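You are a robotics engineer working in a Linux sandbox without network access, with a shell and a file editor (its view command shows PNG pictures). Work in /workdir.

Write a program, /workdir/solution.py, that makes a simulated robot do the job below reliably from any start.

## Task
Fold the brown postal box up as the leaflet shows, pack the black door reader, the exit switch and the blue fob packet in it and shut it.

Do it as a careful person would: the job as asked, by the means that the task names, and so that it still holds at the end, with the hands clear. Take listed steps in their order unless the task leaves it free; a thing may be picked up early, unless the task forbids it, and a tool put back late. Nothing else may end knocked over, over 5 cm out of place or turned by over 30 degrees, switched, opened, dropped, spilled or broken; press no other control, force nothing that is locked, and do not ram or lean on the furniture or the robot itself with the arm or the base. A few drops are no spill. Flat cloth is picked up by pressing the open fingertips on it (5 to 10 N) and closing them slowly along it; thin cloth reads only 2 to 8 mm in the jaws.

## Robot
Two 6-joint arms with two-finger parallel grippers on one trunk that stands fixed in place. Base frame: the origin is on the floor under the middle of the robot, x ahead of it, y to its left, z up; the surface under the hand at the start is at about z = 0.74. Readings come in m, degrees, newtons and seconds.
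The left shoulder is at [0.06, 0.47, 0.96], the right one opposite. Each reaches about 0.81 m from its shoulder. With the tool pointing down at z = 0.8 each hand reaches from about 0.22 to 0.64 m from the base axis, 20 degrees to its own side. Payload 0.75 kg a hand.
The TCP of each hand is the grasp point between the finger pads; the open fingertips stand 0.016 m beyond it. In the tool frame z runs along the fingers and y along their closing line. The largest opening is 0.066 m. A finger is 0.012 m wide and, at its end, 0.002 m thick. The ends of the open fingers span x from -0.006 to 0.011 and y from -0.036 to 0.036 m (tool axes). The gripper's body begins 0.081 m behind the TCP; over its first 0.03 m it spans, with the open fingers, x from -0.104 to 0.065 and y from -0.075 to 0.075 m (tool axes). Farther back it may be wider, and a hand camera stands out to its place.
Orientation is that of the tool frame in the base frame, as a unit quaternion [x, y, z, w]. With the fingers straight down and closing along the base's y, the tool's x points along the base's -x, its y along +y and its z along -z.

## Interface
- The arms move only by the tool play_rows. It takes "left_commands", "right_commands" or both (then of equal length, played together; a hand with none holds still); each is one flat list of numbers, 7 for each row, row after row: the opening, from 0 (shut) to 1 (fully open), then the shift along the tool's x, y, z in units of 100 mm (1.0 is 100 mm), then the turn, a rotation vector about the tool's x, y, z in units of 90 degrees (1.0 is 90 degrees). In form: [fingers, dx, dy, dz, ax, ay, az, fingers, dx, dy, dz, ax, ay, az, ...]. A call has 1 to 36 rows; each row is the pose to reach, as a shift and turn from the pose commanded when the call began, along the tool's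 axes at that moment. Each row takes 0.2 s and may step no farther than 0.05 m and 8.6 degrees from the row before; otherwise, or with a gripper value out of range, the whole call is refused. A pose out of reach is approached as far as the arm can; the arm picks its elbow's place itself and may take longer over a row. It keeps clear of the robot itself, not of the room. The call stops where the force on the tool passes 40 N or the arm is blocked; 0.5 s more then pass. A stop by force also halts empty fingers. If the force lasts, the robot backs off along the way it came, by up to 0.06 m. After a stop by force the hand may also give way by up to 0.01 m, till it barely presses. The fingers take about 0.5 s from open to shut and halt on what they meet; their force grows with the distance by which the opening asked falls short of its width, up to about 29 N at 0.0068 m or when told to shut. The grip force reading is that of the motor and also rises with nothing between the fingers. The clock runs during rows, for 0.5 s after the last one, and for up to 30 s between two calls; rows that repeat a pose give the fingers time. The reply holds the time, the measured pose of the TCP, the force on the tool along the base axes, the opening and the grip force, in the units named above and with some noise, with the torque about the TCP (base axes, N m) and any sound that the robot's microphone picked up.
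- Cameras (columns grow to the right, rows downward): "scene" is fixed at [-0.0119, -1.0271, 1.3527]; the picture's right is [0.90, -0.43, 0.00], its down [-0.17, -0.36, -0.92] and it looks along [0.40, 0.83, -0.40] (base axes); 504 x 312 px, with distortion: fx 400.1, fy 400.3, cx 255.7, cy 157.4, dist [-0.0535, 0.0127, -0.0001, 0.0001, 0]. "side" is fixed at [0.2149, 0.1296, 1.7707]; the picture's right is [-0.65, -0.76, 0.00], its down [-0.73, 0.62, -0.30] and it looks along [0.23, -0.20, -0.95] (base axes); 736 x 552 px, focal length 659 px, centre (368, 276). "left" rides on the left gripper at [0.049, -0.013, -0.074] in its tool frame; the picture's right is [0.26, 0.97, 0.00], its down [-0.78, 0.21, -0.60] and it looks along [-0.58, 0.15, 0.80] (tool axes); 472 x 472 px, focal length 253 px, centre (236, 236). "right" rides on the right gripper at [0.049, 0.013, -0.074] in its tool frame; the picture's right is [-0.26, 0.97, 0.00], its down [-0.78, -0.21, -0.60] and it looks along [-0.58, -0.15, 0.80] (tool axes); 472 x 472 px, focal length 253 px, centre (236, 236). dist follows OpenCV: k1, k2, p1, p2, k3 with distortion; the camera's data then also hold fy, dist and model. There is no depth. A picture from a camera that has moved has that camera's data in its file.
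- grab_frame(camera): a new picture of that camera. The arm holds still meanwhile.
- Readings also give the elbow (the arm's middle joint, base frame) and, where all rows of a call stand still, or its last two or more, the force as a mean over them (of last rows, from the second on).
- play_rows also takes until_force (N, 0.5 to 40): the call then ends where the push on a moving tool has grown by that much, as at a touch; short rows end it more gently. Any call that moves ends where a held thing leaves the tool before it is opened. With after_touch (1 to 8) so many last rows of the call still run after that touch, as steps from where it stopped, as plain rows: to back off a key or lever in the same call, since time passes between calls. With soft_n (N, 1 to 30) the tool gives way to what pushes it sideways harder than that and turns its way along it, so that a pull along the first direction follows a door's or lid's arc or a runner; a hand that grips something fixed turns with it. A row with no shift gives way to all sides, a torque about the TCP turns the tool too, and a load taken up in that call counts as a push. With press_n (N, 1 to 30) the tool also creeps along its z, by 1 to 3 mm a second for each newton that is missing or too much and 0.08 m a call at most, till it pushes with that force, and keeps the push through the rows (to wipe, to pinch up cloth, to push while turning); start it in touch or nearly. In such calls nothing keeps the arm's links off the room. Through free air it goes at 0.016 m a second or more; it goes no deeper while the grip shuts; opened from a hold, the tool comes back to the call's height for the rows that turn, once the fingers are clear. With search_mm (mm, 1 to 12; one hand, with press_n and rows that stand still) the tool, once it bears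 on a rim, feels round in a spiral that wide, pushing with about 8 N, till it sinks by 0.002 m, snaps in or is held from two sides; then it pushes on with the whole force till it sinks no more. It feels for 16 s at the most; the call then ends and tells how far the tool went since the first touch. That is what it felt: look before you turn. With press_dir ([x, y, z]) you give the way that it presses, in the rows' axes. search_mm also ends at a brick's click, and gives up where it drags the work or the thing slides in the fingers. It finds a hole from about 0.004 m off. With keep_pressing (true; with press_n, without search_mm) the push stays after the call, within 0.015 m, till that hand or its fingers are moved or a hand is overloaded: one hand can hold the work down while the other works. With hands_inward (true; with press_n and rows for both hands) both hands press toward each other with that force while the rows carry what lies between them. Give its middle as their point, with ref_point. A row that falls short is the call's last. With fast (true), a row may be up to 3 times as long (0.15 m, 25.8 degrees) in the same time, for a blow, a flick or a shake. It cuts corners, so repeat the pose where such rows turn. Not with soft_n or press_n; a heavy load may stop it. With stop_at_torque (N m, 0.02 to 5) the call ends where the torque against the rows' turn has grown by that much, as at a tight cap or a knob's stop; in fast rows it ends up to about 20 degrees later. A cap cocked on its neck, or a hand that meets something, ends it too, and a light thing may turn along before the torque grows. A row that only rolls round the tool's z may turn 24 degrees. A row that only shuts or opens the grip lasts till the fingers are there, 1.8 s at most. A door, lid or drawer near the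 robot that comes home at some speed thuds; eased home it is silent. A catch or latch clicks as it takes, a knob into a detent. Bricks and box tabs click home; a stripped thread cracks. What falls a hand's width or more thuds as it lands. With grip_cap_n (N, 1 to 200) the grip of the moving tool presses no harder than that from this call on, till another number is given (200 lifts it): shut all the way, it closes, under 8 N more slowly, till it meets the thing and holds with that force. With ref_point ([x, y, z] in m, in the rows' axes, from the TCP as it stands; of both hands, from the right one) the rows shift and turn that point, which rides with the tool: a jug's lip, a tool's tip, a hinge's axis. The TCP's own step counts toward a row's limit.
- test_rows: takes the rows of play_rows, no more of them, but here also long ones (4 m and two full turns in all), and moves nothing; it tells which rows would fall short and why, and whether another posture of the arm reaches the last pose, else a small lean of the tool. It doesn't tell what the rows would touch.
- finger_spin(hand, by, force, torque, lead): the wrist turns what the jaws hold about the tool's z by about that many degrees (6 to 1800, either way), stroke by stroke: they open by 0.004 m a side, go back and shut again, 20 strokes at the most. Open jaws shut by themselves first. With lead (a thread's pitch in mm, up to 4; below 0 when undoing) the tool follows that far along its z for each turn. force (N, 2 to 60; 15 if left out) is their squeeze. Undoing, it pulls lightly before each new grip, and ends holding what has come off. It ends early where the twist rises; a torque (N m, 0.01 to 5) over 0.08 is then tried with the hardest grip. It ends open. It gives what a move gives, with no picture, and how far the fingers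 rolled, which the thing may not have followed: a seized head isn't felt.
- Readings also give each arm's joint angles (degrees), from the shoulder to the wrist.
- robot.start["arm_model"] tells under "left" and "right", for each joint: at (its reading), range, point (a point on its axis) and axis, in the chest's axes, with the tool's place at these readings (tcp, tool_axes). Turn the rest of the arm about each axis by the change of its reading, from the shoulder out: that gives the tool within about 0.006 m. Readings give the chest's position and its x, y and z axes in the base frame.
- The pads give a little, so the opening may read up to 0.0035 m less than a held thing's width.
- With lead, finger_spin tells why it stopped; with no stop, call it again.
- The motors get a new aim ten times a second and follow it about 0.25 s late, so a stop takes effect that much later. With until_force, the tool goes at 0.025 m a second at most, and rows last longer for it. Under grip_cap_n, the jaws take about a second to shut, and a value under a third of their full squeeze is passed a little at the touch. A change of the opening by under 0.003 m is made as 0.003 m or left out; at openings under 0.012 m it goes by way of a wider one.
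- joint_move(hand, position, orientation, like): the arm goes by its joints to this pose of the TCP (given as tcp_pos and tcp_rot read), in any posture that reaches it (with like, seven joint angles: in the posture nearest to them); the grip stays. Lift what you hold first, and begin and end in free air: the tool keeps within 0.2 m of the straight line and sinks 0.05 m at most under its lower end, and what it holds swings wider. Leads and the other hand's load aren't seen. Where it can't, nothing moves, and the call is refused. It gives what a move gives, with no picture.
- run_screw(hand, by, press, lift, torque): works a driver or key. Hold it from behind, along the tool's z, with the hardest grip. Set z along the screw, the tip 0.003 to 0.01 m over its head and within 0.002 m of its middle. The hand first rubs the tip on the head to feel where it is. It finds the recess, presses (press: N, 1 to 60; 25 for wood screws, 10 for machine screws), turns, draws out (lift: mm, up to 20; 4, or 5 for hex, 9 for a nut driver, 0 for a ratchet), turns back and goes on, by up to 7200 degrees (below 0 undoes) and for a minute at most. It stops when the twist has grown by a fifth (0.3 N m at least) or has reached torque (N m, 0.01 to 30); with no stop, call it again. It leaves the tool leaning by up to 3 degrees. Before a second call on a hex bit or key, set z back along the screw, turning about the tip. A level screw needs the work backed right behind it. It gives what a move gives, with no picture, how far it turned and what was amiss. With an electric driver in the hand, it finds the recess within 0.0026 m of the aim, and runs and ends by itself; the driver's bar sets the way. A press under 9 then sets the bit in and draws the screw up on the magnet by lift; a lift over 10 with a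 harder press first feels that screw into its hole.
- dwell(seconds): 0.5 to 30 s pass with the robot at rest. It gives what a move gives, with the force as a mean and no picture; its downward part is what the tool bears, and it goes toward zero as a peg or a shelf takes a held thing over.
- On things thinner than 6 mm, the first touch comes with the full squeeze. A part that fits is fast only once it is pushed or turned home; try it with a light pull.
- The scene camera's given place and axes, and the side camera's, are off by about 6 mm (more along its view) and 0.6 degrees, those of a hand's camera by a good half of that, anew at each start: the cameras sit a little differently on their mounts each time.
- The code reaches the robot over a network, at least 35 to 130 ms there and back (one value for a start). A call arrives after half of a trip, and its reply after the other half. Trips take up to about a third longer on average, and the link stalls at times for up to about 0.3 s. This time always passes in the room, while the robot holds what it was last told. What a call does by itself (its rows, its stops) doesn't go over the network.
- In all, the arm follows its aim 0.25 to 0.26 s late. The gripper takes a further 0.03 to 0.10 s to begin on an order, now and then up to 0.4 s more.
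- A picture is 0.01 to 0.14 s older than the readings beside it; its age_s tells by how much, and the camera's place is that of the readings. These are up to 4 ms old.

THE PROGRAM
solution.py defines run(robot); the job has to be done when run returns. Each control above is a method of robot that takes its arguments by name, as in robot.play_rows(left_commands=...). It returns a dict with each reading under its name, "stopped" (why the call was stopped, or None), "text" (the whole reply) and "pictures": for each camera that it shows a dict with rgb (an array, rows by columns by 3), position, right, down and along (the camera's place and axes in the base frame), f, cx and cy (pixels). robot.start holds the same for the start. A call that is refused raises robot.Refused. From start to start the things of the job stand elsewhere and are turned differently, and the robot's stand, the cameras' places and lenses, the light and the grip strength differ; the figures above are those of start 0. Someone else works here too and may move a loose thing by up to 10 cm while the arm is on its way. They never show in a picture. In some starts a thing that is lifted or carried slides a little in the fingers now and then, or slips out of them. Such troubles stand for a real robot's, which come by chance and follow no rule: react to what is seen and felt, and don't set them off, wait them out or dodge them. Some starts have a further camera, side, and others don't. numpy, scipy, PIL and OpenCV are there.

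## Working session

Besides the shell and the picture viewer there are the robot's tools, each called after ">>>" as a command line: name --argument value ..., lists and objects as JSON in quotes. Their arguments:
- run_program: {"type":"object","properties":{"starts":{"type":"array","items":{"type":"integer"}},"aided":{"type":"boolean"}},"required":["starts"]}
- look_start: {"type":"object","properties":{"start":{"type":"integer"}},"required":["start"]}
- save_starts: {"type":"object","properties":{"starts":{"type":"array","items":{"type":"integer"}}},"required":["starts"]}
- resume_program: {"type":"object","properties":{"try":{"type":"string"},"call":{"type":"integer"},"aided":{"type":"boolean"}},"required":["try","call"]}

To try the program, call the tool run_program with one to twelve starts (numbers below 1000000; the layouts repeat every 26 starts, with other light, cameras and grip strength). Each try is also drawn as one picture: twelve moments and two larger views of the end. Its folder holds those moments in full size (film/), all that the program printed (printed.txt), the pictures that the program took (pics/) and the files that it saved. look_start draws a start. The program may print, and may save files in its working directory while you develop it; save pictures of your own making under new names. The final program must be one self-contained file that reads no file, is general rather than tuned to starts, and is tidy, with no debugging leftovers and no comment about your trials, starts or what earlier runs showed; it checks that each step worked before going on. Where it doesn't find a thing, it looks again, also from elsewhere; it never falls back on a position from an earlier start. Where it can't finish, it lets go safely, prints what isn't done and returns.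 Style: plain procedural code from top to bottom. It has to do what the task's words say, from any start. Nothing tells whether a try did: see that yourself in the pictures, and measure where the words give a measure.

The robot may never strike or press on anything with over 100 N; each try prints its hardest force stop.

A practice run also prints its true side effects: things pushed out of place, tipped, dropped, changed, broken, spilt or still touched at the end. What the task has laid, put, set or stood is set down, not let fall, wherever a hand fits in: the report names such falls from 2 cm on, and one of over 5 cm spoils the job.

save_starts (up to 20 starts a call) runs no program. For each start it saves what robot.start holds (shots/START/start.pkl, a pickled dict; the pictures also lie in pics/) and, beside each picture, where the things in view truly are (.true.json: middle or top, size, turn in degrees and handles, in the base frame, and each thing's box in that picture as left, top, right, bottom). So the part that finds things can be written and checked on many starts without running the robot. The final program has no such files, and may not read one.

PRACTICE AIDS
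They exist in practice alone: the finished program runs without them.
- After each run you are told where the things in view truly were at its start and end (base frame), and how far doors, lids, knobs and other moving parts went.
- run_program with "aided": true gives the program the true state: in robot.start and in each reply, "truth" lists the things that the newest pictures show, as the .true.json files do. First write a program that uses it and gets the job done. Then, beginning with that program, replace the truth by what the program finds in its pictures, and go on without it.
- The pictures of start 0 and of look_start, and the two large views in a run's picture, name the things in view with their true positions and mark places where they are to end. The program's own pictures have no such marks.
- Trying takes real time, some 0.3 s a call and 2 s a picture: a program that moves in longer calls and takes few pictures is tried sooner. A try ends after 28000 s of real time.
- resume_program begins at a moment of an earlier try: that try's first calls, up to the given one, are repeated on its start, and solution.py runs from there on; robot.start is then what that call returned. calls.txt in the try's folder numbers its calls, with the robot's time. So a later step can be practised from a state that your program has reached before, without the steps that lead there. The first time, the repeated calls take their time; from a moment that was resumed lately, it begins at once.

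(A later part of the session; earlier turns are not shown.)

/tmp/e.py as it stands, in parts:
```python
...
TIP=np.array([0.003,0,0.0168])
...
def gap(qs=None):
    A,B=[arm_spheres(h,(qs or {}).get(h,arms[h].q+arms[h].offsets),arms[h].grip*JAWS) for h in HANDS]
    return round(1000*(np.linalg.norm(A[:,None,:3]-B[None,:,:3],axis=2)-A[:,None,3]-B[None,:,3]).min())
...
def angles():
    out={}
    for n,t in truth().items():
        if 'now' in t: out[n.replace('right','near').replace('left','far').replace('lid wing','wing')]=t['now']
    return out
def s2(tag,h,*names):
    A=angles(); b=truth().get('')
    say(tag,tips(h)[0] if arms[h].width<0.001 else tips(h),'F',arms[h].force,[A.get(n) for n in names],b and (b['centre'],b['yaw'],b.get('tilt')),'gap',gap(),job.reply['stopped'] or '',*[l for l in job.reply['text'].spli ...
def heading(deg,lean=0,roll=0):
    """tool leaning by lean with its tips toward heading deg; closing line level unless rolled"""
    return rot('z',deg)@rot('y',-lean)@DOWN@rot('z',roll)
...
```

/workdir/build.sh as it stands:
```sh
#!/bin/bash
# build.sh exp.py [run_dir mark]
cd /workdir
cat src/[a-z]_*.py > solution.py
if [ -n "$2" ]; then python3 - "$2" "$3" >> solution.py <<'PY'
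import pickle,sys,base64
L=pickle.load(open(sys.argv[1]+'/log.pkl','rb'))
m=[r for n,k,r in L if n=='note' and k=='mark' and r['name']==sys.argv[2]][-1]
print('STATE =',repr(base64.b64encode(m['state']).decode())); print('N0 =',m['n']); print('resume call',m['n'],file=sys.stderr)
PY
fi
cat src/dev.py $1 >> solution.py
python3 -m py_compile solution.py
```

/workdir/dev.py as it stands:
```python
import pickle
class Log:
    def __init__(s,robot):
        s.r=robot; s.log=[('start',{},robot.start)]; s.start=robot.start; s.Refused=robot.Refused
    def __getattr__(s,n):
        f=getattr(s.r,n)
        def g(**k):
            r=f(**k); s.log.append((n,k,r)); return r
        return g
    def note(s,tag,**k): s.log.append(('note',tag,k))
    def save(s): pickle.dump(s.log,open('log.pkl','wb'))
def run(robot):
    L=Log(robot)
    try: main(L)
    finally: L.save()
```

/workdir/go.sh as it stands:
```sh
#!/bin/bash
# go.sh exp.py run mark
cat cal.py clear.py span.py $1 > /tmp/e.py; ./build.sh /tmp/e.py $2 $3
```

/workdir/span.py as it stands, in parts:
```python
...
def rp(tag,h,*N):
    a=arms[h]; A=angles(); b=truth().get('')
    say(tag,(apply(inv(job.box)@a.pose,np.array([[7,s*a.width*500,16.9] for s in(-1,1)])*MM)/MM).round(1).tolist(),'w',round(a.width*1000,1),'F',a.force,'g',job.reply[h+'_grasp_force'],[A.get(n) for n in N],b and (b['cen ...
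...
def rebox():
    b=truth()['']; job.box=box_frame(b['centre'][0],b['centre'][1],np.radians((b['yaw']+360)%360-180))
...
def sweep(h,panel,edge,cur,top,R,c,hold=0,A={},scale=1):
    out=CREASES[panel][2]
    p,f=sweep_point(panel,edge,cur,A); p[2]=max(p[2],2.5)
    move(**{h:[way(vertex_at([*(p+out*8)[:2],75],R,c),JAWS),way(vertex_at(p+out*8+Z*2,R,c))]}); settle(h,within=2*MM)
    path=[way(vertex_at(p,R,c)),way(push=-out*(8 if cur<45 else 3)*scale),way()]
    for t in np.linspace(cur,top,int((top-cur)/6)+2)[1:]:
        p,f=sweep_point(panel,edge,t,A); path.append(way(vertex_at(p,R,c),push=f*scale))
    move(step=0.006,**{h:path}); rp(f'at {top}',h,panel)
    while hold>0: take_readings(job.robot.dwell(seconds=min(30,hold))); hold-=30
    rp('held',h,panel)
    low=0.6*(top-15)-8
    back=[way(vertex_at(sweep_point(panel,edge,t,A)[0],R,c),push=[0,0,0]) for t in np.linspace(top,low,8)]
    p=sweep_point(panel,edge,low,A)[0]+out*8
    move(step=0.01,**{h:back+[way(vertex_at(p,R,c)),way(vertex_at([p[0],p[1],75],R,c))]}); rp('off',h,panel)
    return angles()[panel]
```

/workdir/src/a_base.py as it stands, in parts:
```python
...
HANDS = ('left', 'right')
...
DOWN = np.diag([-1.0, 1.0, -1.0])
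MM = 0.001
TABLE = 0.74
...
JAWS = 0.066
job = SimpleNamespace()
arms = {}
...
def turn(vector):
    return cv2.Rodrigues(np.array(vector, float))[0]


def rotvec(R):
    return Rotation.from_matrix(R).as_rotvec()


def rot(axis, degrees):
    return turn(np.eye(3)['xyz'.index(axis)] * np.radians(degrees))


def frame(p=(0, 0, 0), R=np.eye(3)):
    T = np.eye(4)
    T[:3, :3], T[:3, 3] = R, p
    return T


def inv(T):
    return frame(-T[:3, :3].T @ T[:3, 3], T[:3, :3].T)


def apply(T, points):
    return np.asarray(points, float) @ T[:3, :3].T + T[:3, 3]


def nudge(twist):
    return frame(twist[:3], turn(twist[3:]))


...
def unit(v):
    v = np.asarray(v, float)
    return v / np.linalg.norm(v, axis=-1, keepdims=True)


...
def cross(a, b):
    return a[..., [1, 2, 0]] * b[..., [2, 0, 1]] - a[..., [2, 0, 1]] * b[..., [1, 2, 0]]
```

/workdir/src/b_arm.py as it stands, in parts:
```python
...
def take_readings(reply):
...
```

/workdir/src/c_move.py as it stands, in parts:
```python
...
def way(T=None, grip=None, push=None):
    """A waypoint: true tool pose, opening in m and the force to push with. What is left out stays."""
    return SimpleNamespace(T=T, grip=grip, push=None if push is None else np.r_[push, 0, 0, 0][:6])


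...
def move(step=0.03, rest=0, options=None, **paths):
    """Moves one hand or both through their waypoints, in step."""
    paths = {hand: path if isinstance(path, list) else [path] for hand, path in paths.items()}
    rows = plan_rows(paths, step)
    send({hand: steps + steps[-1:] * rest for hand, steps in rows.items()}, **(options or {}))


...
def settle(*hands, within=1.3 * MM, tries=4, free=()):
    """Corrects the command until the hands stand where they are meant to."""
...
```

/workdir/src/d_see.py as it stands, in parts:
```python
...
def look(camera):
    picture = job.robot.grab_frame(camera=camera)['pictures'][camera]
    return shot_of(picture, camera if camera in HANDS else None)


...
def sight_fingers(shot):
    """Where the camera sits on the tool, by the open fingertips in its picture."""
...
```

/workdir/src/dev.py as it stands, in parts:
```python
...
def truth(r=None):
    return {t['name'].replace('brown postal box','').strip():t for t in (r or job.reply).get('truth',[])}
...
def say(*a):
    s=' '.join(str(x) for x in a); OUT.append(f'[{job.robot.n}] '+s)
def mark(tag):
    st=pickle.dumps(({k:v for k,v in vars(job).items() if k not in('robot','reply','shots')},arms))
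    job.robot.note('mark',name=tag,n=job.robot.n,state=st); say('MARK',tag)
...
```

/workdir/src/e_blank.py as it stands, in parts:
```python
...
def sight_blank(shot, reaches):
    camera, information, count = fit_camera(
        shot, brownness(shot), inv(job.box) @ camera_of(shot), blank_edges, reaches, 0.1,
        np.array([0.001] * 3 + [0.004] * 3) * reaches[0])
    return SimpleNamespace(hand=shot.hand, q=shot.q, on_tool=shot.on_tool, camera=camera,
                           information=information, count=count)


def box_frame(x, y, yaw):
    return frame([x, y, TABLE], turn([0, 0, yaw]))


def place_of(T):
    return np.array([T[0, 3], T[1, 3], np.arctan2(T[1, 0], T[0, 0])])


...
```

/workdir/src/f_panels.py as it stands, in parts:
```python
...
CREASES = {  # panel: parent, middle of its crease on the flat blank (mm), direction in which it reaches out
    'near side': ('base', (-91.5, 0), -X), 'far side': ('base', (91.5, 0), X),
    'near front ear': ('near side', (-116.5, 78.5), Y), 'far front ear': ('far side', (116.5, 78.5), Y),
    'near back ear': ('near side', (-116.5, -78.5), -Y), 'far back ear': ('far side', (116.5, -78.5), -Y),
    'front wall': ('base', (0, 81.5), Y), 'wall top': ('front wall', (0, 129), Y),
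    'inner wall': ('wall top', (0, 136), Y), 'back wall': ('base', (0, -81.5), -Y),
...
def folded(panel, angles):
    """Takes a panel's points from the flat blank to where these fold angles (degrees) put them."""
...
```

>>> resume_program --try "runs/023_start22" --call 44 --aided true

```text
start 22: the program ran to its end; ended at 224 s after 37 calls; force stops 0; side effects: kitbox is still touched; picture: runs/025_start22/film.png
truly, at the start (base frame, m): brown postal box middle [0.45, 0.15, 0.741], turned -180.0 degrees; black door reader middle [0.512, -0.274, 0.757], turned -86.0 degrees; brown postal box inside top [0.45, 0.148, 0.743], turned -180.0 degrees; exit switch middle [0.427, -0.279, 0.757], turned -86.0 degrees; blue fob packet middle [0.344, -0.284, 0.756], turned -86.0 degrees; brown postal box lid flap middle [0.45, -0.153, 0.741], turned to 0.0 degrees (shut 90.0, open 0.0); order board middle [0.422, -0.279, 0.744], turned -86.0 degrees; brown postal box right back ear middle [0.335, 0.044, 0.741], turned to 0.0 degrees (shut 90.0, open 0.0); brown postal box right side middle [0.334, 0.15, 0.741], turned to 0.0 degrees (shut 90.0, open 0.0); brown postal box back wall middle [0.45, 0.044, 0.741], turned to -0.0 degrees (shut 90.0, open 0.0); brown postal box lid middle [0.45, -0.057, 0.741], turned to 0.0 degrees (shut 90.0, open 0.0); brown postal box right lid wing middle [0.345, -0.06, 0.741], turned to 0.0 degrees (shut 90.0, open 0.0); brown postal box right front ear middle [0.334, 0.257, 0.741], turned to -0.0 degrees (shut 90.0, open 0.0); brown postal box left lid wing middle [0.555, -0.06, 0.741], turned to 0.0 degrees (shut 90.0, open 0.0); brown postal box front wall middle [0.45, 0.255, 0.741], turned to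 -0.0 degrees (shut 90.0, open 0.0); brown postal box left back ear middle [0.565, 0.044, 0.741], turned to 0.0 degrees (shut 90.0, open 0.0)
truly, at the end (base frame, m): brown postal box middle [0.444, 0.153, 0.741], turned -178.0 degrees; black door reader middle [0.512, -0.274, 0.757], turned -86.0 degrees; brown postal box inside top [0.444, 0.152, 0.743], turned -178.0 degrees; exit switch middle [0.427, -0.279, 0.757], turned -86.0 degrees; blue fob packet middle [0.344, -0.284, 0.756], turned -86.0 degrees; brown postal box back wall middle [0.447, 0.048, 0.742], turned to 0.0 degrees (shut 90.0, open 0.0); brown postal box left side middle [0.543, 0.156, 0.764], turned to 71.8 degrees (shut 90.0, open 0.0); brown postal box left front ear middle [0.539, 0.264, 0.764], turned to 0.0 degrees (shut 90.0, open 0.0); brown postal box right back ear middle [0.331, 0.045, 0.742], turned to 0.0 degrees (shut 90.0, open 0.0); brown postal box left back ear middle [0.545, 0.051, 0.764], turned to 0.0 degrees (shut 90.0, open 0.0); brown postal box right side middle [0.328, 0.15, 0.742], turned to 0.0 degrees (shut 90.0, open 0.0); brown postal box lid middle [0.449, -0.053, 0.742], turned to -0.1 degrees (shut 90.0, open 0.0); brown postal box front wall middle [0.441, 0.259, 0.742], turned to 0.0 degrees (shut 90.0, open 0.0); brown postal box wall top middle [0.44, 0.287, 0.742], turned to -0.0 degrees (shut 90.0, open 0.0); brown postal box right lid wing middle [0.344, -0.059, 0.742], turned to 0.0 degrees (shut 90.0, open 0.0); brown postal box inner wall middle [0.439, 0.314, 0.742], turned to -0.0 degrees (shut 90.0, open 0.0)
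truly, parts that move: brown postal box lid flap turns from 90 (shut) to 0 (open) degrees: 0 at the start, 0 to 0 on the way, 0 at the end; brown postal box right back ear turns from 90 (shut) to 0 (open) degrees: 0 at the start, 0 to 0 on the way, 0 at the end; brown postal box right side turns from 90 (shut) to 0 (open) degrees: 0 at the start, 0 to 0 on the way, 0 at the end; brown postal box back wall turns from 90 (shut) to 0 (open) degrees: -0 at the start, -0 to 0.1 on the way, 0 at the end; brown postal box lid turns from 90 (shut) to 0 (open) degrees: 0 at the start, -0.1 to 0 on the way, -0.1 at the end; brown postal box right lid wing turns from 90 (shut) to 0 (open) degrees: 0 at the start, 0 to 0 on the way, 0 at the end; brown postal box right front ear turns from 90 (shut) to 0 (open) degrees: -0 at the start, -0 to -0 on the way, -0 at the end; brown postal box left lid wing turns from 90 (shut) to 0 (open) degrees: 0 at the start, 0 to 0 on the way, 0 at the end
```

```bash
cd /workdir; cat $(ls -d runs/* | tail -1)/out.txt
```

```text
[50] pin [0.9, -57.7, 7.0] F [-4.1 -6.3 27.6] [] ([0.446, 0.15, 0.741], -180.0, 0) gap 12 
[54] at 90 [[25.0, 27.9, 36.6], [91.0, 27.4, 36.6]] w 66.0 F [ 7.5 -0.1 -0.4] g 0.2 [101.8] ([0.445, 0.152, 0.741], -179.0, 0) 
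[55] off [[71.2, 29.4, 67.7], [137.2, 28.5, 67.2]] w 66.0 F [ 0.1  0.8 -2.5] g 0.1 [50.6] ([0.445, 0.152, 0.741], -179.0, 0) 
[55] {'back wall': 0.1, 'far side': 50.6, 'far front ear': 0.0, 'near back ear': 0.0, 'near side': 0.0, 'far back ear': 0.0, 'lid': -0.1, 'front wall': 0.0, 'wall top': -0.0, 'near wing': 0.0, 'far wing': 0.0}
[61] at 90 [[21.8, 24.3, 39.1], [87.8, 23.9, 38.7]] w 66.0 F [ 7.4 -0.4 -2.4] g 0.3 [105.9] ([0.445, 0.152, 0.741], -179.0, 0) 
[62] off [[72.0, 29.6, 74.0], [138.0, 29.2, 74.2]] w 66.0 F [-0.1 -0.2 -1.7] g 0.0 [54.4] ([0.445, 0.152, 0.741], -179.0, 0) 
[62] {'back wall': 0.1, 'far side': 54.4, 'far front ear': 0.0, 'near back ear': 0.0, 'near side': 0.0, 'far back ear': 0.0, 'lid': -0.1, 'front wall': 0.0, 'near wing': 0.0, 'wall top': -0.0, 'far wing': 0.0}
[68] at 90 [[22.3, 26.5, 37.3], [88.3, 26.0, 36.8]] w 66.0 F [ 7.8 -1.7 -2.6] g 0.1 [106.0] ([0.445, 0.152, 0.741], -179.0, 0) 
[69] hold [[19.8, 25.9, 40.3], [85.8, 25.1, 40.0]] w 66.0 F [ 4.2  0.4 -0.6] g 0.8 [106.9] ([0.444, 0.153, 0.741], -179.0, 0) 
[70] hold [[19.2, 24.5, 42.1], [85.1, 23.4, 41.9]] w 66.0 F [ 3.   1.3 -0.4] g 0.5 [106.9] ([0.444, 0.153, 0.741], -179.0, 0) 
[71] hold [[19.1, 24.0, 43.0], [85.1, 22.7, 43.0]] w 66.0 F [ 2.8  0.  -0.5] g 0.5 [106.7] ([0.444, 0.153, 0.741], -178.0, 0) 
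[72] off [[71.9, 31.9, 72.6], [137.9, 31.9, 72.2]] w 66.0 F [-0.7  0.6 -2. ] g 0.0 [62.7] ([0.444, 0.153, 0.741], -178.0, 0) 
[72] {'back wall': 0.0, 'far side': 62.7, 'far front ear': 0.0, 'near back ear': 0.0, 'far back ear': 0.0, 'near side': 0.0, 'lid': -0.1, 'front wall': 0.0, 'near wing': 0.0, 'wall top': -0.0, 'far wing': 0.0}
[76] at 115 [[4.8, 27.9, 33.7], [70.8, 27.1, 32.8]] w 66.0 F [ 7.3 -2.  -0.6] g 0.5 [130.6] ([0.444, 0.153, 0.741], -178.0, 0) 
[77] off [[64.7, 31.4, 72.1], [130.7, 31.4, 71.9]] w 66.0 F [ 0.1  0.5 -1.6] g 0.1 [68.5] ([0.444, 0.153, 0.741], -178.0, 0) 
[77] {'back wall': 0.0, 'far side': 68.5, 'far front ear': 0.0, 'near back ear': 0.0, 'far back ear': 0.0, 'near side': 0.0, 'lid': -0.1, 'front wall': 0.0, 'wall top': -0.0, 'near wing': 0.0, 'inner wall': -0.0}
[80] at 115 [[4.3, 27.9, 32.2], [70.3, 26.9, 31.2]] w 66.0 F [ 8.  -2.2 -0.3] g 0.1 [132.4] ([0.444, 0.153, 0.741], -178.0, 0) 
[81] off [[64.4, 34.1, 70.5], [130.4, 34.1, 69.9]] w 66.0 F [-0.6  0.1 -2.1] g 0.1 [71.8] ([0.444, 0.153, 0.741], -178.0, 0) 
[81] {'back wall': 0.0, 'far side': 71.8, 'far front ear': 0.0, 'near back ear': 0.0, 'far back ear': 0.0, 'near side': 0.0, 'lid': -0.1, 'front wall': 0.0, 'wall top': -0.0, 'near wing': 0.0, 'inner wall': -0.0}
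[81] MARK far
```

```bash
cd /workdir
python3 - <<'EOF'
s=open('span.py').read()
s=s.replace("for k in range(hold): take_readings(job.robot.dwell(seconds=30)); rp('hold',h,panel)","while hold>0: take_readings(job.robot.dwell(seconds=min(30,hold))); hold-=30\n    rp('held',h,panel)")
open('span.py','w').write(s)
EOF
cat > e14.py <<'EOF'
def main(robot):
    rebox(); h='left'; R=heading(-90,25); N='far side'; c=(7,33,16.9)
    cur=angles()[N]
    for top,hold in ((115,10),(115,20),(115,60),(115,120),(115,240)):
        cur=sweep(h,N,(139.5,30),cur,top,R,c,hold)
    take_readings(robot.dwell(seconds=30)); rp('rest',h,N)
    mark('far')
EOF
./go.sh e14.py runs/025_start22 far
```

```text
resume call 81
```

>>> resume_program --try "runs/025_start22" --call 81 --aided true

```text
start 22: the program ran to its end; ended at 755 s after 37 calls; force stops 0; side effects: kitbox is still touched; picture: runs/026_start22/film.png
truly, at the start (base frame, m): brown postal box middle [0.45, 0.15, 0.741], turned -180.0 degrees; black door reader middle [0.512, -0.274, 0.757], turned -86.0 degrees; brown postal box inside top [0.45, 0.148, 0.743], turned -180.0 degrees; exit switch middle [0.427, -0.279, 0.757], turned -86.0 degrees; blue fob packet middle [0.344, -0.284, 0.756], turned -86.0 degrees; brown postal box lid flap middle [0.45, -0.153, 0.741], turned to 0.0 degrees (shut 90.0, open 0.0); order board middle [0.422, -0.279, 0.744], turned -86.0 degrees; brown postal box right back ear middle [0.335, 0.044, 0.741], turned to 0.0 degrees (shut 90.0, open 0.0); brown postal box right side middle [0.334, 0.15, 0.741], turned to 0.0 degrees (shut 90.0, open 0.0); brown postal box back wall middle [0.45, 0.044, 0.741], turned to -0.0 degrees (shut 90.0, open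 0.0); brown postal box lid middle [0.45, -0.057, 0.741], turned to 0.0 degrees (shut 90.0, open 0.0); brown postal box right lid wing middle [0.345, -0.06, 0.741], turned to 0.0 degrees (shut 90.0, open 0.0); brown postal box right front ear middle [0.334, 0.257, 0.741], turned to -0.0 degrees (shut 90.0, open 0.0); brown postal box left lid wing middle [0.555, -0.06, 0.741], turned to 0.0 degrees (shut 90.0, open 0.0); brown postal box front wall middle [0.45, 0.255, 0.741], turned to -0.0 degrees (shut 90.0, open 0.0); brown postal box left back ear middle [0.565, 0.044, 0.741], turned to 0.0 degrees (shut 90.0, open 0.0)
truly, at the end (base frame, m): brown postal box middle [0.441, 0.154, 0.741], turned -178.0 degrees; black door reader middle [0.512, -0.274, 0.757], turned -86.0 degrees; brown postal box inside top [0.441, 0.152, 0.743], turned -178.0 degrees; exit switch middle [0.427, -0.279, 0.757], turned -86.0 degrees; blue fob packet middle [0.344, -0.284, 0.756], turned -86.0 degrees; brown postal box back wall middle [0.445, 0.048, 0.742], turned to 0.0 degrees (shut 90.0, open 0.0); brown postal box left side middle [0.537, 0.158, 0.765], turned to 80.0 degrees (shut 90.0, open 0.0); brown postal box left front ear middle [0.533, 0.265, 0.765], turned to -0.7 degrees (shut 90.0, open 0.0); brown postal box right back ear middle [0.33, 0.044, 0.742], turned to 0.0 degrees (shut 90.0, open 0.0); brown postal box left back ear middle [0.541, 0.053, 0.765], turned to -0.7 degrees (shut 90.0, open 0.0); brown postal box right side middle [0.326, 0.149, 0.742], turned to 0.0 degrees (shut 90.0, open 0.0); brown postal box lid middle [0.45, -0.052, 0.742], turned to -0.0 degrees (shut 90.0, open 0.0); brown postal box front wall middle [0.437, 0.26, 0.742], turned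 to -0.0 degrees (shut 90.0, open 0.0); brown postal box wall top middle [0.436, 0.287, 0.741], turned to -0.0 degrees (shut 90.0, open 0.0); brown postal box right lid wing middle [0.344, -0.059, 0.742], turned to -0.0 degrees (shut 90.0, open 0.0); brown postal box inner wall middle [0.435, 0.314, 0.741], turned to 0.0 degrees (shut 90.0, open 0.0)
truly, parts that move: brown postal box lid flap turns from 90 (shut) to 0 (open) degrees: 0 at the start, 0 to 0 on the way, 0 at the end; brown postal box right back ear turns from 90 (shut) to 0 (open) degrees: 0 at the start, 0 to 0 on the way, 0 at the end; brown postal box right side turns from 90 (shut) to 0 (open) degrees: 0 at the start, 0 to 0 on the way, 0 at the end; brown postal box back wall turns from 90 (shut) to 0 (open) degrees: -0 at the start, -0 to 0.1 on the way, 0 at the end; brown postal box lid turns from 90 (shut) to 0 (open) degrees: 0 at the start, -0.1 to 0 on the way, -0 at the end; brown postal box right lid wing turns from 90 (shut) to 0 (open) degrees: 0 at the start, 0 to 0 on the way, -0 at the end; brown postal box right front ear turns from 90 (shut) to 0 (open) degrees: -0 at the start, -0 to -0 on the way, -0 at the end; brown postal box left lid wing turns from 90 (shut) to 0 (open) degrees: 0 at the start, 0 to 0 on the way, 0 at the end
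```

```bash
cd /workdir; cut -c1-130 $(ls -d runs/* | tail -1)/out.txt
```

```text
[86] at 115 [[3.6, 26.6, 34.9], [69.6, 25.0, 34.3]] w 66.0 F [ 5.7 -2.1 -0.9] g 0.4 [133.5] ([0.444, 0.154, 0.741], -178.0, 0) 
[87] held [[2.6, 26.3, 35.2], [68.6, 24.7, 34.7]] w 66.0 F [ 4.  -0.8 -0.6] g 0.3 [133.5] ([0.443, 0.154, 0.741], -178.0, 0) 
[88] off [[65.1, 33.3, 72.8], [131.1, 33.0, 73.0]] w 66.0 F [ 0.2 -0.2 -1.6] g 0.0 [79.2] ([0.443, 0.154, 0.741], -178.0, 0) 
[92] at 115 [[3.9, 28.9, 33.4], [69.9, 27.9, 32.9]] w 66.0 F [ 5.2 -1.1  0.1] g 1.1 [134.3] ([0.443, 0.154, 0.741], -178.0, 0) 
[93] held [[2.2, 28.7, 34.4], [68.2, 27.6, 33.9]] w 66.0 F [4.2 1.  0.5] g 0.0 [134.4] ([0.443, 0.154, 0.741], -178.0, 0) 
[94] off [[63.4, 33.6, 70.6], [129.4, 33.6, 70.4]] w 66.0 F [ 0.3  0.  -1.3] g 0.0 [80.0] ([0.443, 0.154, 0.741], -178.0, 0) 
[96] at 115 [[3.5, 27.9, 32.6], [69.5, 27.0, 32.0]] w 66.0 F [ 6.6 -0.5  0.5] g 0.4 [134.5] ([0.443, 0.154, 0.741], -178.0, 0) 
[98] held [[0.8, 27.1, 35.3], [66.8, 25.9, 34.8]] w 66.0 F [1.7 0.8 0.3] g 0.3 [134.3] ([0.442, 0.154, 0.741], -178.0, 0) 
[99] off [[63.9, 32.7, 69.8], [129.9, 33.1, 69.3]] w 66.0 F [ 0.1  0.5 -1.6] g 0.0 [80.0] ([0.442, 0.154, 0.741], -178.0, 0) 
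[101] at 115 [[3.5, 28.5, 32.6], [69.5, 27.6, 31.8]] w 66.0 F [ 5.9 -2.3  0.3] g 0.5 [134.5] ([0.442, 0.154, 0.741], -178.0, 0) 
[105] held [[0.2, 26.1, 36.4], [66.2, 24.7, 35.8]] w 66.0 F [2.7 0.9 1.9] g 0.6 [133.5] ([0.442, 0.154, 0.741], -178.0, 0) 
[106] off [[63.6, 32.6, 71.4], [129.6, 32.6, 71.2]] w 66.0 F [ 1.2 -0.1 -1.7] g 0.1 [80.0] ([0.442, 0.154, 0.741], -178.0, 0) 
[108] at 115 [[3.5, 29.0, 31.6], [69.5, 28.0, 30.5]] w 66.0 F [ 6.6 -1.1 -0.6] g 0.1 [134.5] ([0.442, 0.154, 0.741], -178.0, 0) 
[116] held [[0.3, 26.5, 35.5], [66.3, 24.7, 34.9]] w 66.0 F [2.4 1.1 0.6] g 0.4 [133.5] ([0.441, 0.154, 0.741], -178.0, 0) 
[117] off [[63.4, 32.8, 71.8], [129.4, 32.9, 71.9]] w 66.0 F [ 1.3 -0.9 -1.1] g 0.2 [80.0] ([0.441, 0.154, 0.741], -178.0, 0) 
[118] rest [[66.7, 33.0, 78.5], [132.7, 33.3, 79.2]] w 66.0 F [ 0.5 -1.1 -0.9] g 0.2 [80.0] ([0.441, 0.154, 0.741], -178.0, 0) 
[118] MARK far
```

```bash
cd /workdir
cat > src/g_moves.py <<'EOF'


# ---------------------------------------------------------------- moves round the box (mm, in the box's frame)

CORNER = np.array([8.5, 0, 16.6])
WIDE = JAWS / MM


def heading(degrees, lean=0):
    """The tool's axes when its tips lean toward this heading, with the closing line level."""
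    return rot('z', degrees) @ rot('y', -lean) @ DOWN


def placed(point, R, finger=0, width=WIDE):
    """The tool pose that puts one fingertip (1 or -1; 0 for the middle between them) at a point."""
    return job.box @ frame((point - R @ (CORNER + [0, finger * width / 2, 0])) * MM, R)


def raised(T, height):
    return frame([0, 0, height * MM]) @ T


def on_panel(panel, point, **angles):
    return apply(folded(panel, {**job.angles, **angles}), np.array(point, float) * MM) / MM


def wrench(T, *loads):
    """The force and torque at the TCP that make up these (point, force) pairs."""
    total = np.zeros(6)
    for point, force in loads:
        force = job.box[:3, :3] @ force
        total += np.r_[force, cross(apply(job.box, point * MM) - T[:3, 3], force)]
    return total


def travel(hand, T, grip=None, height=100):
    """Lifts the hand clear, carries it over and lowers it to T."""
    arm, level = arms[hand], TABLE + height * MM
    above = [raised(pose, max(0, level - pose[2, 3]) / MM) for pose in (arm.aim, T)]
    move(**{hand: [way(above[0]), way(above[1], grip), way(T)]}, step=0.04)


def release(hand, height=40):
    """Takes the push off and lifts the hand."""
    arm = arms[hand]
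    move(**{hand: [way(push=[0, 0, 0]), way(raised(arm.aim, 6)), way(raised(arm.aim, height))]}, step=0.012)


def park(hand):
    travel(hand, frame([0.33, 0.33 if hand == 'left' else -0.33, 0.95], DOWN))


def pin(hand, x, y, R, force=20):
    """Holds the card down with the shut fingers."""
    T = placed(np.array([x, y, 3]), R)
    travel(hand, raised(T, 10), 0)
    settle(hand, within=3 * MM, tries=2)
    move(**{hand: [way(T), way(push=[0, 0, -force])]}, step=0.005)


def wait(seconds):
    take_readings(job.robot.dwell(seconds=seconds))


def spanning(inner, outer, R, finger):
    """The tool pose nearest to the axes R with one fingertip at outer and the other at inner."""
    line = finger * unit(outer - inner)
    axis = cross(R[:, 1], line)
    return placed((inner + outer) / 2, turn(axis * np.arcsin(np.linalg.norm(axis)) / (np.linalg.norm(axis) + 1e-9)) @ R)


def prise(hand, panel, edge, R, tops):
    """Bends a flat flap up: one finger holds the card down while the other grips the flap's edge and lifts it."""
    out = CREASES[panel][2]
    finger, edge = np.sign(R[:, 1] @ out), np.array([*edge, 0.0])
    landing = spanning(edge - out * (WIDE - 6) + 5 * Z, edge + out * 6, R, finger)
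    travel(hand, raised(landing, 9), JAWS)
    settle(hand)
    edge = edge - out * 2
    touching = spanning(edge - out * WIDE + 5 * Z, edge, R, finger)
    inner = edge - out * (WIDE - 1) + 3 * Z
    pressed = spanning(inner, edge - 0.3 * Z, R, finger)
    move(**{hand: [way(landing), way(push=wrench(landing, (edge, -Z))),
                   way(touching, push=wrench(touching, (edge, -Z - 2 * out))), way()]}, step=0.004)
    rp('touch', hand, panel)
    move(**{hand: [way(pressed, push=wrench(pressed, (inner, -3 * Z), (edge, -2 * Z))),
                   way(push=wrench(pressed, (inner, -18 * Z), (edge, -2 * Z)))]}, step=0.004)
    rp('press', hand, panel)
    move(**{hand: way(grip=0)}, rest=5, options=dict(grip_cap_n=10))
    rp('squeeze', hand, panel)
    inner = inner + out * max(0, WIDE - 2 - arms[hand].width / MM) / 2
    path = [way(push=wrench(pressed, (inner, -26 * Z), (edge, -Z - 2 * out)))]
    for share in np.linspace(0, 1, 12)[1:]:
        outer = on_panel(panel, edge + out * 2, **{name: share * top for name, top in tops.items()}) - out * 2
        T = spanning(inner, outer, R, finger)
        path.append(way(T, push=wrench(T, (inner, -29 * Z), (outer, min(2.5, 8 * share) * Z - 2 * out))))
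    move(**{hand: path}, step=0.006)
    rp('lifted', hand, *tops)
    wait(4)
    move(**{hand: way(grip=JAWS)}, rest=2, options=dict(grip_cap_n=200))
    release(hand)


def sweep(hand, panel, edge, R, top):
    """Folds a bent flap over with the pad of one finger and holds it there till the crease has set."""
    out = CREASES[panel][2]
    finger, edge = np.sign(R[:, 1] @ out), np.array([*edge, 0.0])

    def stage(angle):
        axes = folded(panel, {**job.angles, panel: angle})[:3, :3]
        tip = on_panel(panel, edge, **{panel: angle}) - 9 * (Z if angle < 90 else axes @ out)
        tip[2] = max(tip[2], 2.5)
        push = axes @ (Z * np.interp(angle, [15, 90], [2, 4]) - out * np.interp(angle, [30, 70], [7, 0]))
        return placed(tip, R, finger), job.box[:3, :3] @ push

    start = job.angles[panel]
    T, outward = stage(start)[0], job.box[:3, :3] @ out
    travel(hand, raised(frame(outward * 9 * MM) @ T, 3), JAWS)
    settle(hand, within=2 * MM)
    path = [way(T), way(push=-outward * (7 if start < 45 else 2)), way()]
    path += [way(T, push=push) for T, push in map(stage, np.linspace(start, top, 2 + int((top - start) / 7))[1:])]
    move(**{hand: path}, step=0.006)
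    rp('swept', hand, panel)
    wait(8)
    rp('held', hand, panel)
    back = [stage(angle)[0] for angle in np.linspace(top, 0.6 * (top - 25), 6)]
    clear = frame(outward * 10 * MM) @ back[-1]
    move(**{hand: [way(T, push=[0, 0, 0]) for T in back] + [way(clear), way(raised(clear, 40))]}, step=0.012)


def fold_ear(hand, ear, lean):
    """Turns an ear in with one finger, then pinches it to its side wall so that the crease sets."""
    side, (x, y), out = CREASES[ear]
    across, R = np.sign(x) * X, heading(-90, lean)
    finger = -np.sign(x)

    def stage(angle, width, gap):
        point = on_panel(ear, np.array([x, y, -gap]) + out * 36 + across * 5, **{ear: angle})
        return way(placed(point, R, finger, width), width * MM)

    start = job.angles[ear]
    first = stage(start, 10, 22)
    travel(hand, first.T, first.grip)
    path = [stage(angle, np.interp(angle, [30, 90], [10, WIDE]), np.interp(angle, [0, 90, 130], [12, 8, 3]))
            for angle in np.linspace(start, 130, 2 + int((130 - start) / 12))]
    move(**{hand: path}, step=0.01)
    rp('turned', hand, ear, side)
    wall = on_panel(side, np.array([x, y, 0]) + across * 5 - out * 33)
    move(**{hand: way(placed(wall, R, -finger, 14), 14 * MM)}, step=0.005, rest=2, options=dict(grip_cap_n=12))
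    rp('pinched', hand, ear, side)
    wait(8)
    rp('held', hand, ear, side)
    opened = placed(wall + across * 6, R, -finger, WIDE)
    move(**{hand: [way(opened, JAWS), way(raised(opened, 45))]}, step=0.008, options=dict(grip_cap_n=200))
EOF
cat > aid.py <<'EOF'
def observe(*a,**k):
    if not hasattr(job,'angles'): job.angles={n:0.0 for n in CREASES}
    job.angles.update({n:v for n,v in angles().items() if n in CREASES})
    P,Q=[],[]
    for n,t in truth().items():
        n=n.replace('right','near').replace('left','far').replace('lid wing','wing')
        if n=='': P.append([0,0]); Q.append(t['centre'][:2])
        if n in('front wall','back wall','near side','far side') or (n in ('lid','lid flap','wall top') and abs(job.angles[CREASES[n][0]])<2 and abs(job.angles['back wall'])<2):
            P.append(np.array(CREASES[n][1])*MM); Q.append(t['pivot'][:2])
    P,Q=np.array(P,float),np.array(Q,float)
    if len(P)<3: say('observe: few',len(P)); return
    p,q=P-P.mean(0),Q-Q.mean(0); yaw=np.arctan2((p[:,0]*q[:,1]-p[:,1]*q[:,0]).sum(),(p*q).sum())
    job.box=box_frame(*(Q.mean(0)-rot('z',np.degrees(yaw))[:2,:2]@P.mean(0)),yaw)
def show(tag=''):
    observe(); say(tag,place_of(job.box)*[1000,1000,57.3],{k:v for k,v in job.angles.items() if abs(v)>1},'t',job.reply['clock'],'gap',gap())
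def rp(tag,h,*N):
    a=arms[h]; A=angles(); b=truth().get('')
    say(tag,(apply(inv(job.box)@a.pose,np.array([CORNER+[0,s*a.width*500,0] for s in(-1,1)])*MM)/MM).round(1).tolist(),'F',a.force.round().astype(int),'g',job.reply[h+'_grasp_force'],[A.get(n) for n in N],b and (np.round(apply(inv(job.box),b['centre'])*1000).astype(int),b['tilt']),'gap',gap(),job.reply['stopped'] or '',*[l for l in job.reply['text'].split('\n') if 'sound' in l or 'hear' in l])
EOF
python3 - <<'EOF'
s=open('/workdir/clear.py').read()
open('/workdir/clear2.py','w').write(s[:s.index('def s2(')])
EOF
cat > go.sh <<'EOF'
#!/bin/bash
# go.sh exp.py run mark
sed -n '1,/^TIP=/p' cal.py | cat - clear2.py aid.py $1 > /tmp/e.py; ./build.sh /tmp/e.py $2 $3; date
EOF
cat > e15.py <<'EOF'
def drag(goal):
    spots={'left':(np.array([-20,30,3]),heading(-50,15)),'right':(np.array([-20,-230,3]),heading(40,15))}
    for h,(p,R) in spots.items(): travel(h,raised(placed(p,R),10),0)
    move(step=0.005,**{h:[way(placed(p,R)),way(push=[0,0,-4])] for h,(p,R) in spots.items()})
    d=unit(goal[:3,3]-job.box[:3,3]); job.box=goal
    move(step=0.008,rest=2,**{h:[way(push=d*2-Z*4),way(placed(p,R))] for h,(p,R) in spots.items()})
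    for h in HANDS: rp('dragged',h)
    move(step=0.01,**{h:[way(push=[0,0,0]),way(raised(arms[h].aim,30))] for h in HANDS})
def main(robot):
    show(); drag(box_frame(0.42,0.17,0)); show('moved'); mark('moved')
    travel('right',placed(np.array([0,-230,100]),heading(58,30)))
    prise('left','far side',(139.5,0),heading(-90,10),{'far side':45}); show()
    prise('left','near side',(-139.5,0),heading(-90,10),{'near side':45}); show(); mark('prised')
    travel('left',placed(np.array([0,100,100]),heading(-90,10)))
    pin('right',0,-55,heading(65,42)); show('pin')
    sweep('left','far side',(139.5,30),heading(-90,20),128); show()
    sweep('left','near side',(-139.5,30),heading(-90,20),128); show(); mark('sides')
    fold_ear('left','far front ear',0); show()
    fold_ear('left','near front ear',0); show(); mark('ears')
EOF
./go.sh e15.py runs/007_start22 cal
```

```text
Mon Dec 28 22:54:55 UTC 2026resume call 26
```

>>> resume_program --try "runs/007_start22" --call 26 --aided true

```text
start 22: the program ran to its end; ended at 200 s after 57 calls; force stops 3, the hardest at 53 N; side effects: kitbox right back ear is still touched; picture: runs/027_start22/film.png
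truly, at the start (base frame, m): brown postal box middle [0.45, 0.15, 0.741], turned -180.0 degrees; black door reader middle [0.512, -0.274, 0.757], turned -86.0 degrees; brown postal box inside top [0.45, 0.148, 0.743], turned -180.0 degrees; exit switch middle [0.427, -0.279, 0.757], turned -86.0 degrees; blue fob packet middle [0.344, -0.284, 0.756], turned -86.0 degrees; brown postal box lid flap middle [0.45, -0.153, 0.741], turned to 0.0 degrees (shut 90.0, open 0.0); order board middle [0.422, -0.279, 0.744], turned -86.0 degrees; brown postal box right back ear middle [0.335, 0.044, 0.741], turned to 0.0 degrees (shut 90.0, open 0.0); brown postal box right side middle [0.334, 0.15, 0.741], turned to 0.0 degrees (shut 90.0, open 0.0); brown postal box back wall middle [0.45, 0.044, 0.741], turned to -0.0 degrees (shut 90.0, open 0.0); brown postal box lid middle [0.45, -0.057, 0.741], turned to 0.0 degrees (shut 90.0, open 0.0); brown postal box right lid wing middle [0.345, -0.06, 0.741], turned to 0.0 degrees (shut 90.0, open 0.0); brown postal box right front ear middle [0.334, 0.257, 0.741], turned to -0.0 degrees (shut 90.0, open 0.0); brown postal box left lid wing middle [0.555, -0.06, 0.741], turned to 0.0 degrees (shut 90.0, open 0.0); brown postal box front wall middle [0.45, 0.255, 0.741], turned to -0.0 degrees (shut 90.0, open 0.0); brown postal box left back ear middle [0.565, 0.044, 0.741], turned to 0.0 degrees (shut 90.0, open 0.0)
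truly, at the end (base frame, m): brown postal box middle [0.467, 0.13, 0.742], turned 175.0 degrees; black door reader middle [0.512, -0.274, 0.757], turned -86.0 degrees; brown postal box inside top [0.466, 0.129, 0.743], turned 175.0 degrees; exit switch middle [0.427, -0.279, 0.757], turned -86.0 degrees; blue fob packet middle [0.344, -0.284, 0.756], turned -86.0 degrees; brown postal box right side middle [0.366, 0.14, 0.764], turned to 66.0 degrees (shut 90.0, open 0.0); brown postal box right back ear middle [0.355, 0.035, 0.763], turned to -2.6 degrees (shut 90.0, open 0.0); brown postal box back wall middle [0.457, 0.025, 0.741], turned to 0.0 degrees (shut 90.0, open 0.0); brown postal box right front ear middle [0.383, 0.245, 0.767], turned to 15.1 degrees (shut 90.0, open 0.0); brown postal box front wall middle [0.476, 0.236, 0.742], turned to -0.0 degrees (shut 90.0, open 0.0); brown postal box left side middle [0.582, 0.12, 0.742], turned to 0.0 degrees (shut 90.0, open 0.0); brown postal box wall top middle [0.479, 0.263, 0.742], turned to 1.2 degrees (shut 90.0, open 0.0); brown postal box lid middle [0.447, -0.075, 0.741], turned to 0.0 degrees (shut 90.0, open 0.0); brown postal box right lid wing middle [0.342, -0.068, 0.742], turned to 0.0 degrees (shut 90.0, open 0.0); brown postal box left back ear middle [0.572, 0.015, 0.742], turned to 1.1 degrees (shut 90.0, open 0.0); brown postal box inner wall middle [0.482, 0.29, 0.742], turned to 0.0 degrees (shut 90.0, open 0.0)
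truly, parts that move: brown postal box lid flap turns from 90 (shut) to 0 (open) degrees: 0 at the start, 0 to 0 on the way, 0 at the end; brown postal box right back ear turns from 90 (shut) to 0 (open) degrees: 0 at the start, -2.6 to 0 on the way, -2.6 at the end; brown postal box right side turns from 90 (shut) to 0 (open) degrees: 0 at the start, 0 to 116.6 on the way, 66 at the end; brown postal box back wall turns from 90 (shut) to 0 (open) degrees: -0 at the start, -0.1 to -0 on the way, 0 at the end; brown postal box lid turns from 90 (shut) to 0 (open) degrees: 0 at the start, -0.1 to 0 on the way, 0 at the end; brown postal box right lid wing turns from 90 (shut) to 0 (open) degrees: 0 at the start, 0 to 0 on the way, 0 at the end; brown postal box right front ear turns from 90 (shut) to 0 (open) degrees: -0 at the start, -0 to 22.8 on the way, 15.1 at the end; brown postal box left lid wing turns from 90 (shut) to 0 (open) degrees: 0 at the start, 0 to 0 on the way, 0 at the end
```

```bash
cd /workdir; cat $(ls -d runs/* | tail -1)/out.txt
```

```text
[26]  [450.1 149.9  -0. ] {} t 43.9 gap 505
[30] dragged [[-20.2, 28.2, 2.5], [-20.2, 28.2, 2.5]] F [ 3 -2  5] g 24.3 [] (array([ 9, -3,  1]), 0) gap 122 
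[30] dragged [[-15.9, -232.1, 3.0], [-15.9, -232.1, 3.0]] F [3 0 4] g 26.0 [] (array([ 9, -3,  1]), 0) gap 122 
[31] moved [428.2 166.8   0.4] {} t 55.1 gap 120
[31] MARK moved
[37] touch [[69.0, -4.1, 7.3], [134.9, -4.3, 2.7]] F [ 6 -2  1] g 0.1 [-0.0] (array([-6, -4,  2]), 0) gap 146 
[38] press [[69.4, -3.6, 5.1], [135.0, -4.5, 2.7]] F [-2  1 19] g 0.0 [-0.0] (array([-6, -4,  2]), 0) gap 143 
[39] squeeze [[109.9, 0.9, 2.7], [109.9, 0.9, 2.7]] F [ 6 -2 15] g 13.7 [-0.0] (array([-29,  -1,   1]), 0) gap 151 
[40] lifted [[110.0, 0.3, 2.8], [110.0, 0.3, 2.8]] F [-1  0  6] g 0.1 [-0.0] (array([-28,  -1,   2]), 0) gap 150 stopped in row 7 (left hand): the force on the tool passed its limit at 49 N (the readings are from after the stop); the commanded pose is now the measured one
[43]  [399.6 165.7   1.1] {} t 82.4 gap 131
[48] touch [[-142.4, -1.6, -0.8], [-76.5, -2.1, 3.3]] F [-8  4  6] g 0.2 [0.0] (array([0, 0, 2]), 0) gap 144 
[49] press [[-141.3, -1.2, -0.2], [-76.0, -1.5, 2.5]] F [-6  6 30] g 0.0 [0.0] (array([0, 0, 1]), 0) gap 143 
[50] squeeze [[-131.5, -1.9, -0.2], [-76.3, -1.7, 2.4]] F [-4  4 28] g 9.6 [0.0] (array([-1,  0,  1]), 0) gap 141 
[51] lifted [[-120.2, -2.3, 32.1], [-77.0, -2.1, 3.7]] F [-4  1 32] g 8.7 [41.8] (array([-1,  0,  1]), 0) gap 124 
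[54]  [399.9 165.6   1.3] {'near side': 19.6} t 108.6 gap 115
[54] MARK prised
[59] pin [402.6 168.1   1.1] {'near side': 19.6} t 117.1 gap 65
[65] swept [[-3.7, 26.6, 28.0], [61.9, 25.7, 26.8]] F [ 4 -2 -2] g 0.2 [0.0] (array([0, 1, 1]), 0) gap 5 
[66] held [[-4.3, 26.6, 28.6], [61.3, 25.7, 27.7]] F [ 1 -1 -2] g 0.0 [0.0] (array([0, 1, 1]), 0) gap 4 
[67]  [403.3 169.6   1.5] {'near side': 19.6} t 139.5 gap 69
[71] swept [[-69.7, 31.6, 34.1], [-3.7, 32.1, 33.7]] F [-4  0  5] g 0.7 [114.2] (array([1, 0, 1]), 0) gap 11 
[72] held [[-68.1, 31.7, 33.5], [-2.1, 32.3, 33.2]] F [-4  1  2] g 0.9 [116.6] (array([1, 0, 1]), 0) gap 10 
[73]  [404.1 169.9   1.3] {'near side': 67.9} t 160.0 gap 64
[73] MARK sides
[75] turned [[119.3, 61.7, 30.7], [185.3, 61.9, 30.5]] F [-4  2  1] g 0.0 [-0.0, 0.0] (array([2, 0, 1]), 0) gap 103 
[76] pinched [[109.2, 48.6, 2.5], [124.8, 48.8, 2.5]] F [ 2 -1  0] g 0.0 [-0.0, 0.0] (array([2, 0, 1]), 0) gap 69 
[77] held [[108.1, 47.1, 2.3], [123.7, 47.2, 2.3]] F [1 0 0] g 0.1 [-0.0, 0.0] (array([2, 0, 1]), 0) gap 68 
[78]  [406.3 169.9   0.7] {'near side': 67.9} t 180.3 gap 44
[80] turned [[-133.2, 97.3, 40.9], [-67.6, 103.7, 39.3]] F [ 1 -2  0] g 0.0 [22.8, 89.1] (array([ 18, -11,   2]), 0) gap 63 stopped in row 12 (right hand): the force on the tool passed its limit at 41 N (the readings are from after the stop); the commanded pose is now the measured one
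[81] pinched [[-104.5, 49.5, 30.4], [-90.0, 49.6, 30.4]] F [-1  1  0] g 0.0 [15.1, 66.5] (array([ 32, -30,   2]), 0) gap 38 
[82] held [[-103.4, 48.5, 30.6], [-88.9, 48.6, 30.7]] F [-1  0  0] g 0.0 [15.1, 66.5] (array([ 32, -30,   2]), 0) gap 36 
[83]  [466.6 130.4  -5.4] {'near side': 66.0, 'near front ear': 15.1, 'near back ear': -2.6, 'far back ear': 1.1, 'wall top': 1.2} t 200.3 gap 36
[83] MARK ears
```

```bash
cd /workdir
cat > e16.py <<'EOF'
def main(robot):
    show()
    for p,R in (((139.5+6-33,0,15),heading(-90,10)),((-139.5-6+33,0,40),heading(-90,10)),((0,90,130),heading(-90,0)),((-60,100,130),heading(-45,0))):
        travel('left',placed(np.array(p),R),JAWS); settle('left'); s=look('left')
        f=sight_blank(s,(20,10,5,3,3)); m,info,n=sight_fingers(s)
        true=f.camera@inv(s.on_tool@nudge(arms['left'].mount)); said=inv(job.box)@arms['left'].pose
        say(p,f.count,'tip true-said',(apply(true,CORNER*MM)-apply(said,CORNER*MM))/MM,np.degrees(rotvec(true[:3,:3]@said[:3,:3].T)),'mount',(m-arms['left'].mount)[:3]/MM,n)
    look('scene')
EOF
./go.sh e16.py runs/027_start22 moved
```

```text
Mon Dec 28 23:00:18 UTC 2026resume call 31
```

>>> resume_program --try "runs/027_start22" --call 31 --aided true

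```text
start 22: the program ran to its end; ended at 71 s after 16 calls; force stops 0; side effects: none; picture: runs/028_start22/film.png
truly, at the start (base frame, m): brown postal box middle [0.45, 0.15, 0.741], turned -180.0 degrees; black door reader middle [0.512, -0.274, 0.757], turned -86.0 degrees; brown postal box inside top [0.45, 0.148, 0.743], turned -180.0 degrees; exit switch middle [0.427, -0.279, 0.757], turned -86.0 degrees; blue fob packet middle [0.344, -0.284, 0.756], turned -86.0 degrees; brown postal box lid flap middle [0.45, -0.153, 0.741], turned to 0.0 degrees (shut 90.0, open 0.0); order board middle [0.422, -0.279, 0.744], turned -86.0 degrees; brown postal box right back ear middle [0.335, 0.044, 0.741], turned to 0.0 degrees (shut 90.0, open 0.0); brown postal box right side middle [0.334, 0.15, 0.741], turned to 0.0 degrees (shut 90.0, open 0.0); brown postal box back wall middle [0.45, 0.044, 0.741], turned to -0.0 degrees (shut 90.0, open 0.0); brown postal box lid middle [0.45, -0.057, 0.741], turned to 0.0 degrees (shut 90.0, open 0.0); brown postal box right lid wing middle [0.345, -0.06, 0.741], turned to 0.0 degrees (shut 90.0, open 0.0); brown postal box right front ear middle [0.334, 0.257, 0.741], turned to -0.0 degrees (shut 90.0, open 0.0); brown postal box left lid wing middle [0.555, -0.06, 0.741], turned to 0.0 degrees (shut 90.0, open 0.0); brown postal box front wall middle [0.45, 0.255, 0.741], turned to -0.0 degrees (shut 90.0, open 0.0); brown postal box left back ear middle [0.565, 0.044, 0.741], turned to 0.0 degrees (shut 90.0, open 0.0)
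truly, at the end (base frame, m): brown postal box middle [0.428, 0.167, 0.742], turned -180.0 degrees; black door reader middle [0.512, -0.274, 0.757], turned -86.0 degrees; brown postal box inside top [0.428, 0.165, 0.743], turned -180.0 degrees; exit switch middle [0.427, -0.279, 0.757], turned -86.0 degrees; blue fob packet middle [0.344, -0.284, 0.756], turned -86.0 degrees; brown postal box lid middle [0.43, -0.04, 0.741], turned to 0.0 degrees (shut 90.0, open 0.0); brown postal box right lid wing middle [0.324, -0.044, 0.742], turned to 0.0 degrees (shut 90.0, open 0.0); brown postal box lid flap middle [0.43, -0.136, 0.742], turned to 0.0 degrees (shut 90.0, open 0.0); brown postal box back wall middle [0.429, 0.061, 0.742], turned to -0.0 degrees (shut 90.0, open 0.0); brown postal box left lid wing middle [0.535, -0.042, 0.742], turned to 0.0 degrees (shut 90.0, open 0.0); brown postal box right back ear middle [0.313, 0.061, 0.742], turned to 0.0 degrees (shut 90.0, open 0.0); brown postal box right front ear middle [0.312, 0.273, 0.742], turned to 0.0 degrees (shut 90.0, open 0.0); brown postal box front wall middle [0.427, 0.272, 0.742], turned to 0.0 degrees (shut 90.0, open 0.0); brown postal box wall top middle [0.427, 0.3, 0.742], turned to -0.0 degrees (shut 90.0, open 0.0); brown postal box inner wall middle [0.427, 0.327, 0.742], turned to -0.0 degrees (shut 90.0, open 0.0); brown postal box right side middle [0.312, 0.166, 0.742], turned to 0.0 degrees (shut 90.0, open 0.0)
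truly, parts that move: brown postal box lid flap turns from 90 (shut) to 0 (open) degrees: 0 at the start, 0 to 0 on the way, 0 at the end; brown postal box right back ear turns from 90 (shut) to 0 (open) degrees: 0 at the start, 0 to 0 on the way, 0 at the end; brown postal box right side turns from 90 (shut) to 0 (open) degrees: 0 at the start, 0 to 0 on the way, 0 at the end; brown postal box back wall turns from 90 (shut) to 0 (open) degrees: -0 at the start, -0 to -0 on the way, -0 at the end; brown postal box lid turns from 90 (shut) to 0 (open) degrees: 0 at the start, 0 to 0 on the way, 0 at the end; brown postal box right lid wing turns from 90 (shut) to 0 (open) degrees: 0 at the start, 0 to 0 on the way, 0 at the end; brown postal box right front ear turns from 90 (shut) to 0 (open) degrees: -0 at the start, -0 to -0 on the way, 0 at the end; brown postal box left lid wing turns from 90 (shut) to 0 (open) degrees: 0 at the start, 0 to 0 on the way, 0 at the end
```

```bash
cd /workdir; cat $(ls -d runs/* | tail -1)/out.txt; ls $(ls -d runs/* | tail -1)/pics runs/027*/film
```

```text
[31]  [428.2 166.8   0.4] {} t 55.1 gap 120
[35] (112.5, 0, 15) 118 tip true-said [-7.7  1.   0.6] [ 0.1 -0.1 -0. ] mount [-0.4 -0.3  0.1] 52
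[38] (-112.5, 0, 40) 134 tip true-said [-7.1  0.4  1. ] [ 0.  -0.  -0.3] mount [-0.9  0.2  0.1] 51
[42] (0, 90, 130) 256 tip true-said [-7.4 -0.2 -0. ] [-0.  -0.1 -0.2] mount [-0.7 -0.1  0.3] 52
[46] (-60, 100, 130) 243 tip true-said [-6.9  0.   0.7] [-0.   0.2 -0.1] mount [-0.4 -0.6 -0.3] 52
runs/027_start22/film:
00_44s.png
01_55s.png
02_66s.png
03_80s.png
04_92s.png
05_106s.png
06_113s.png
07_128s.png
08_148s.png
09_166s.png
10_189s.png
11_200s.png

runs/028_start22/pics:
046_left.json
046_left.png
050_left.json
050_left.png
054_left.json
054_left.png
059_left.json
059_left.png
060_scene.json
060_scene.png
```

```bash
cd /workdir; python3 - <<'EOF'
import cv2,glob,numpy as np
f=sorted(glob.glob('runs/028_start22/pics/*left.png'))
a=[cv2.imread(x) for x in (f[0],f[2])]
b=cv2.imread('runs/027_start22/film/09_166s.png'); b=cv2.resize(b,(int(b.shape[1]*472/b.shape[0]),472))
cv2.imwrite('/tmp/m.png',np.hstack(a+[b]))
EOF
```

```text
(no output)
```

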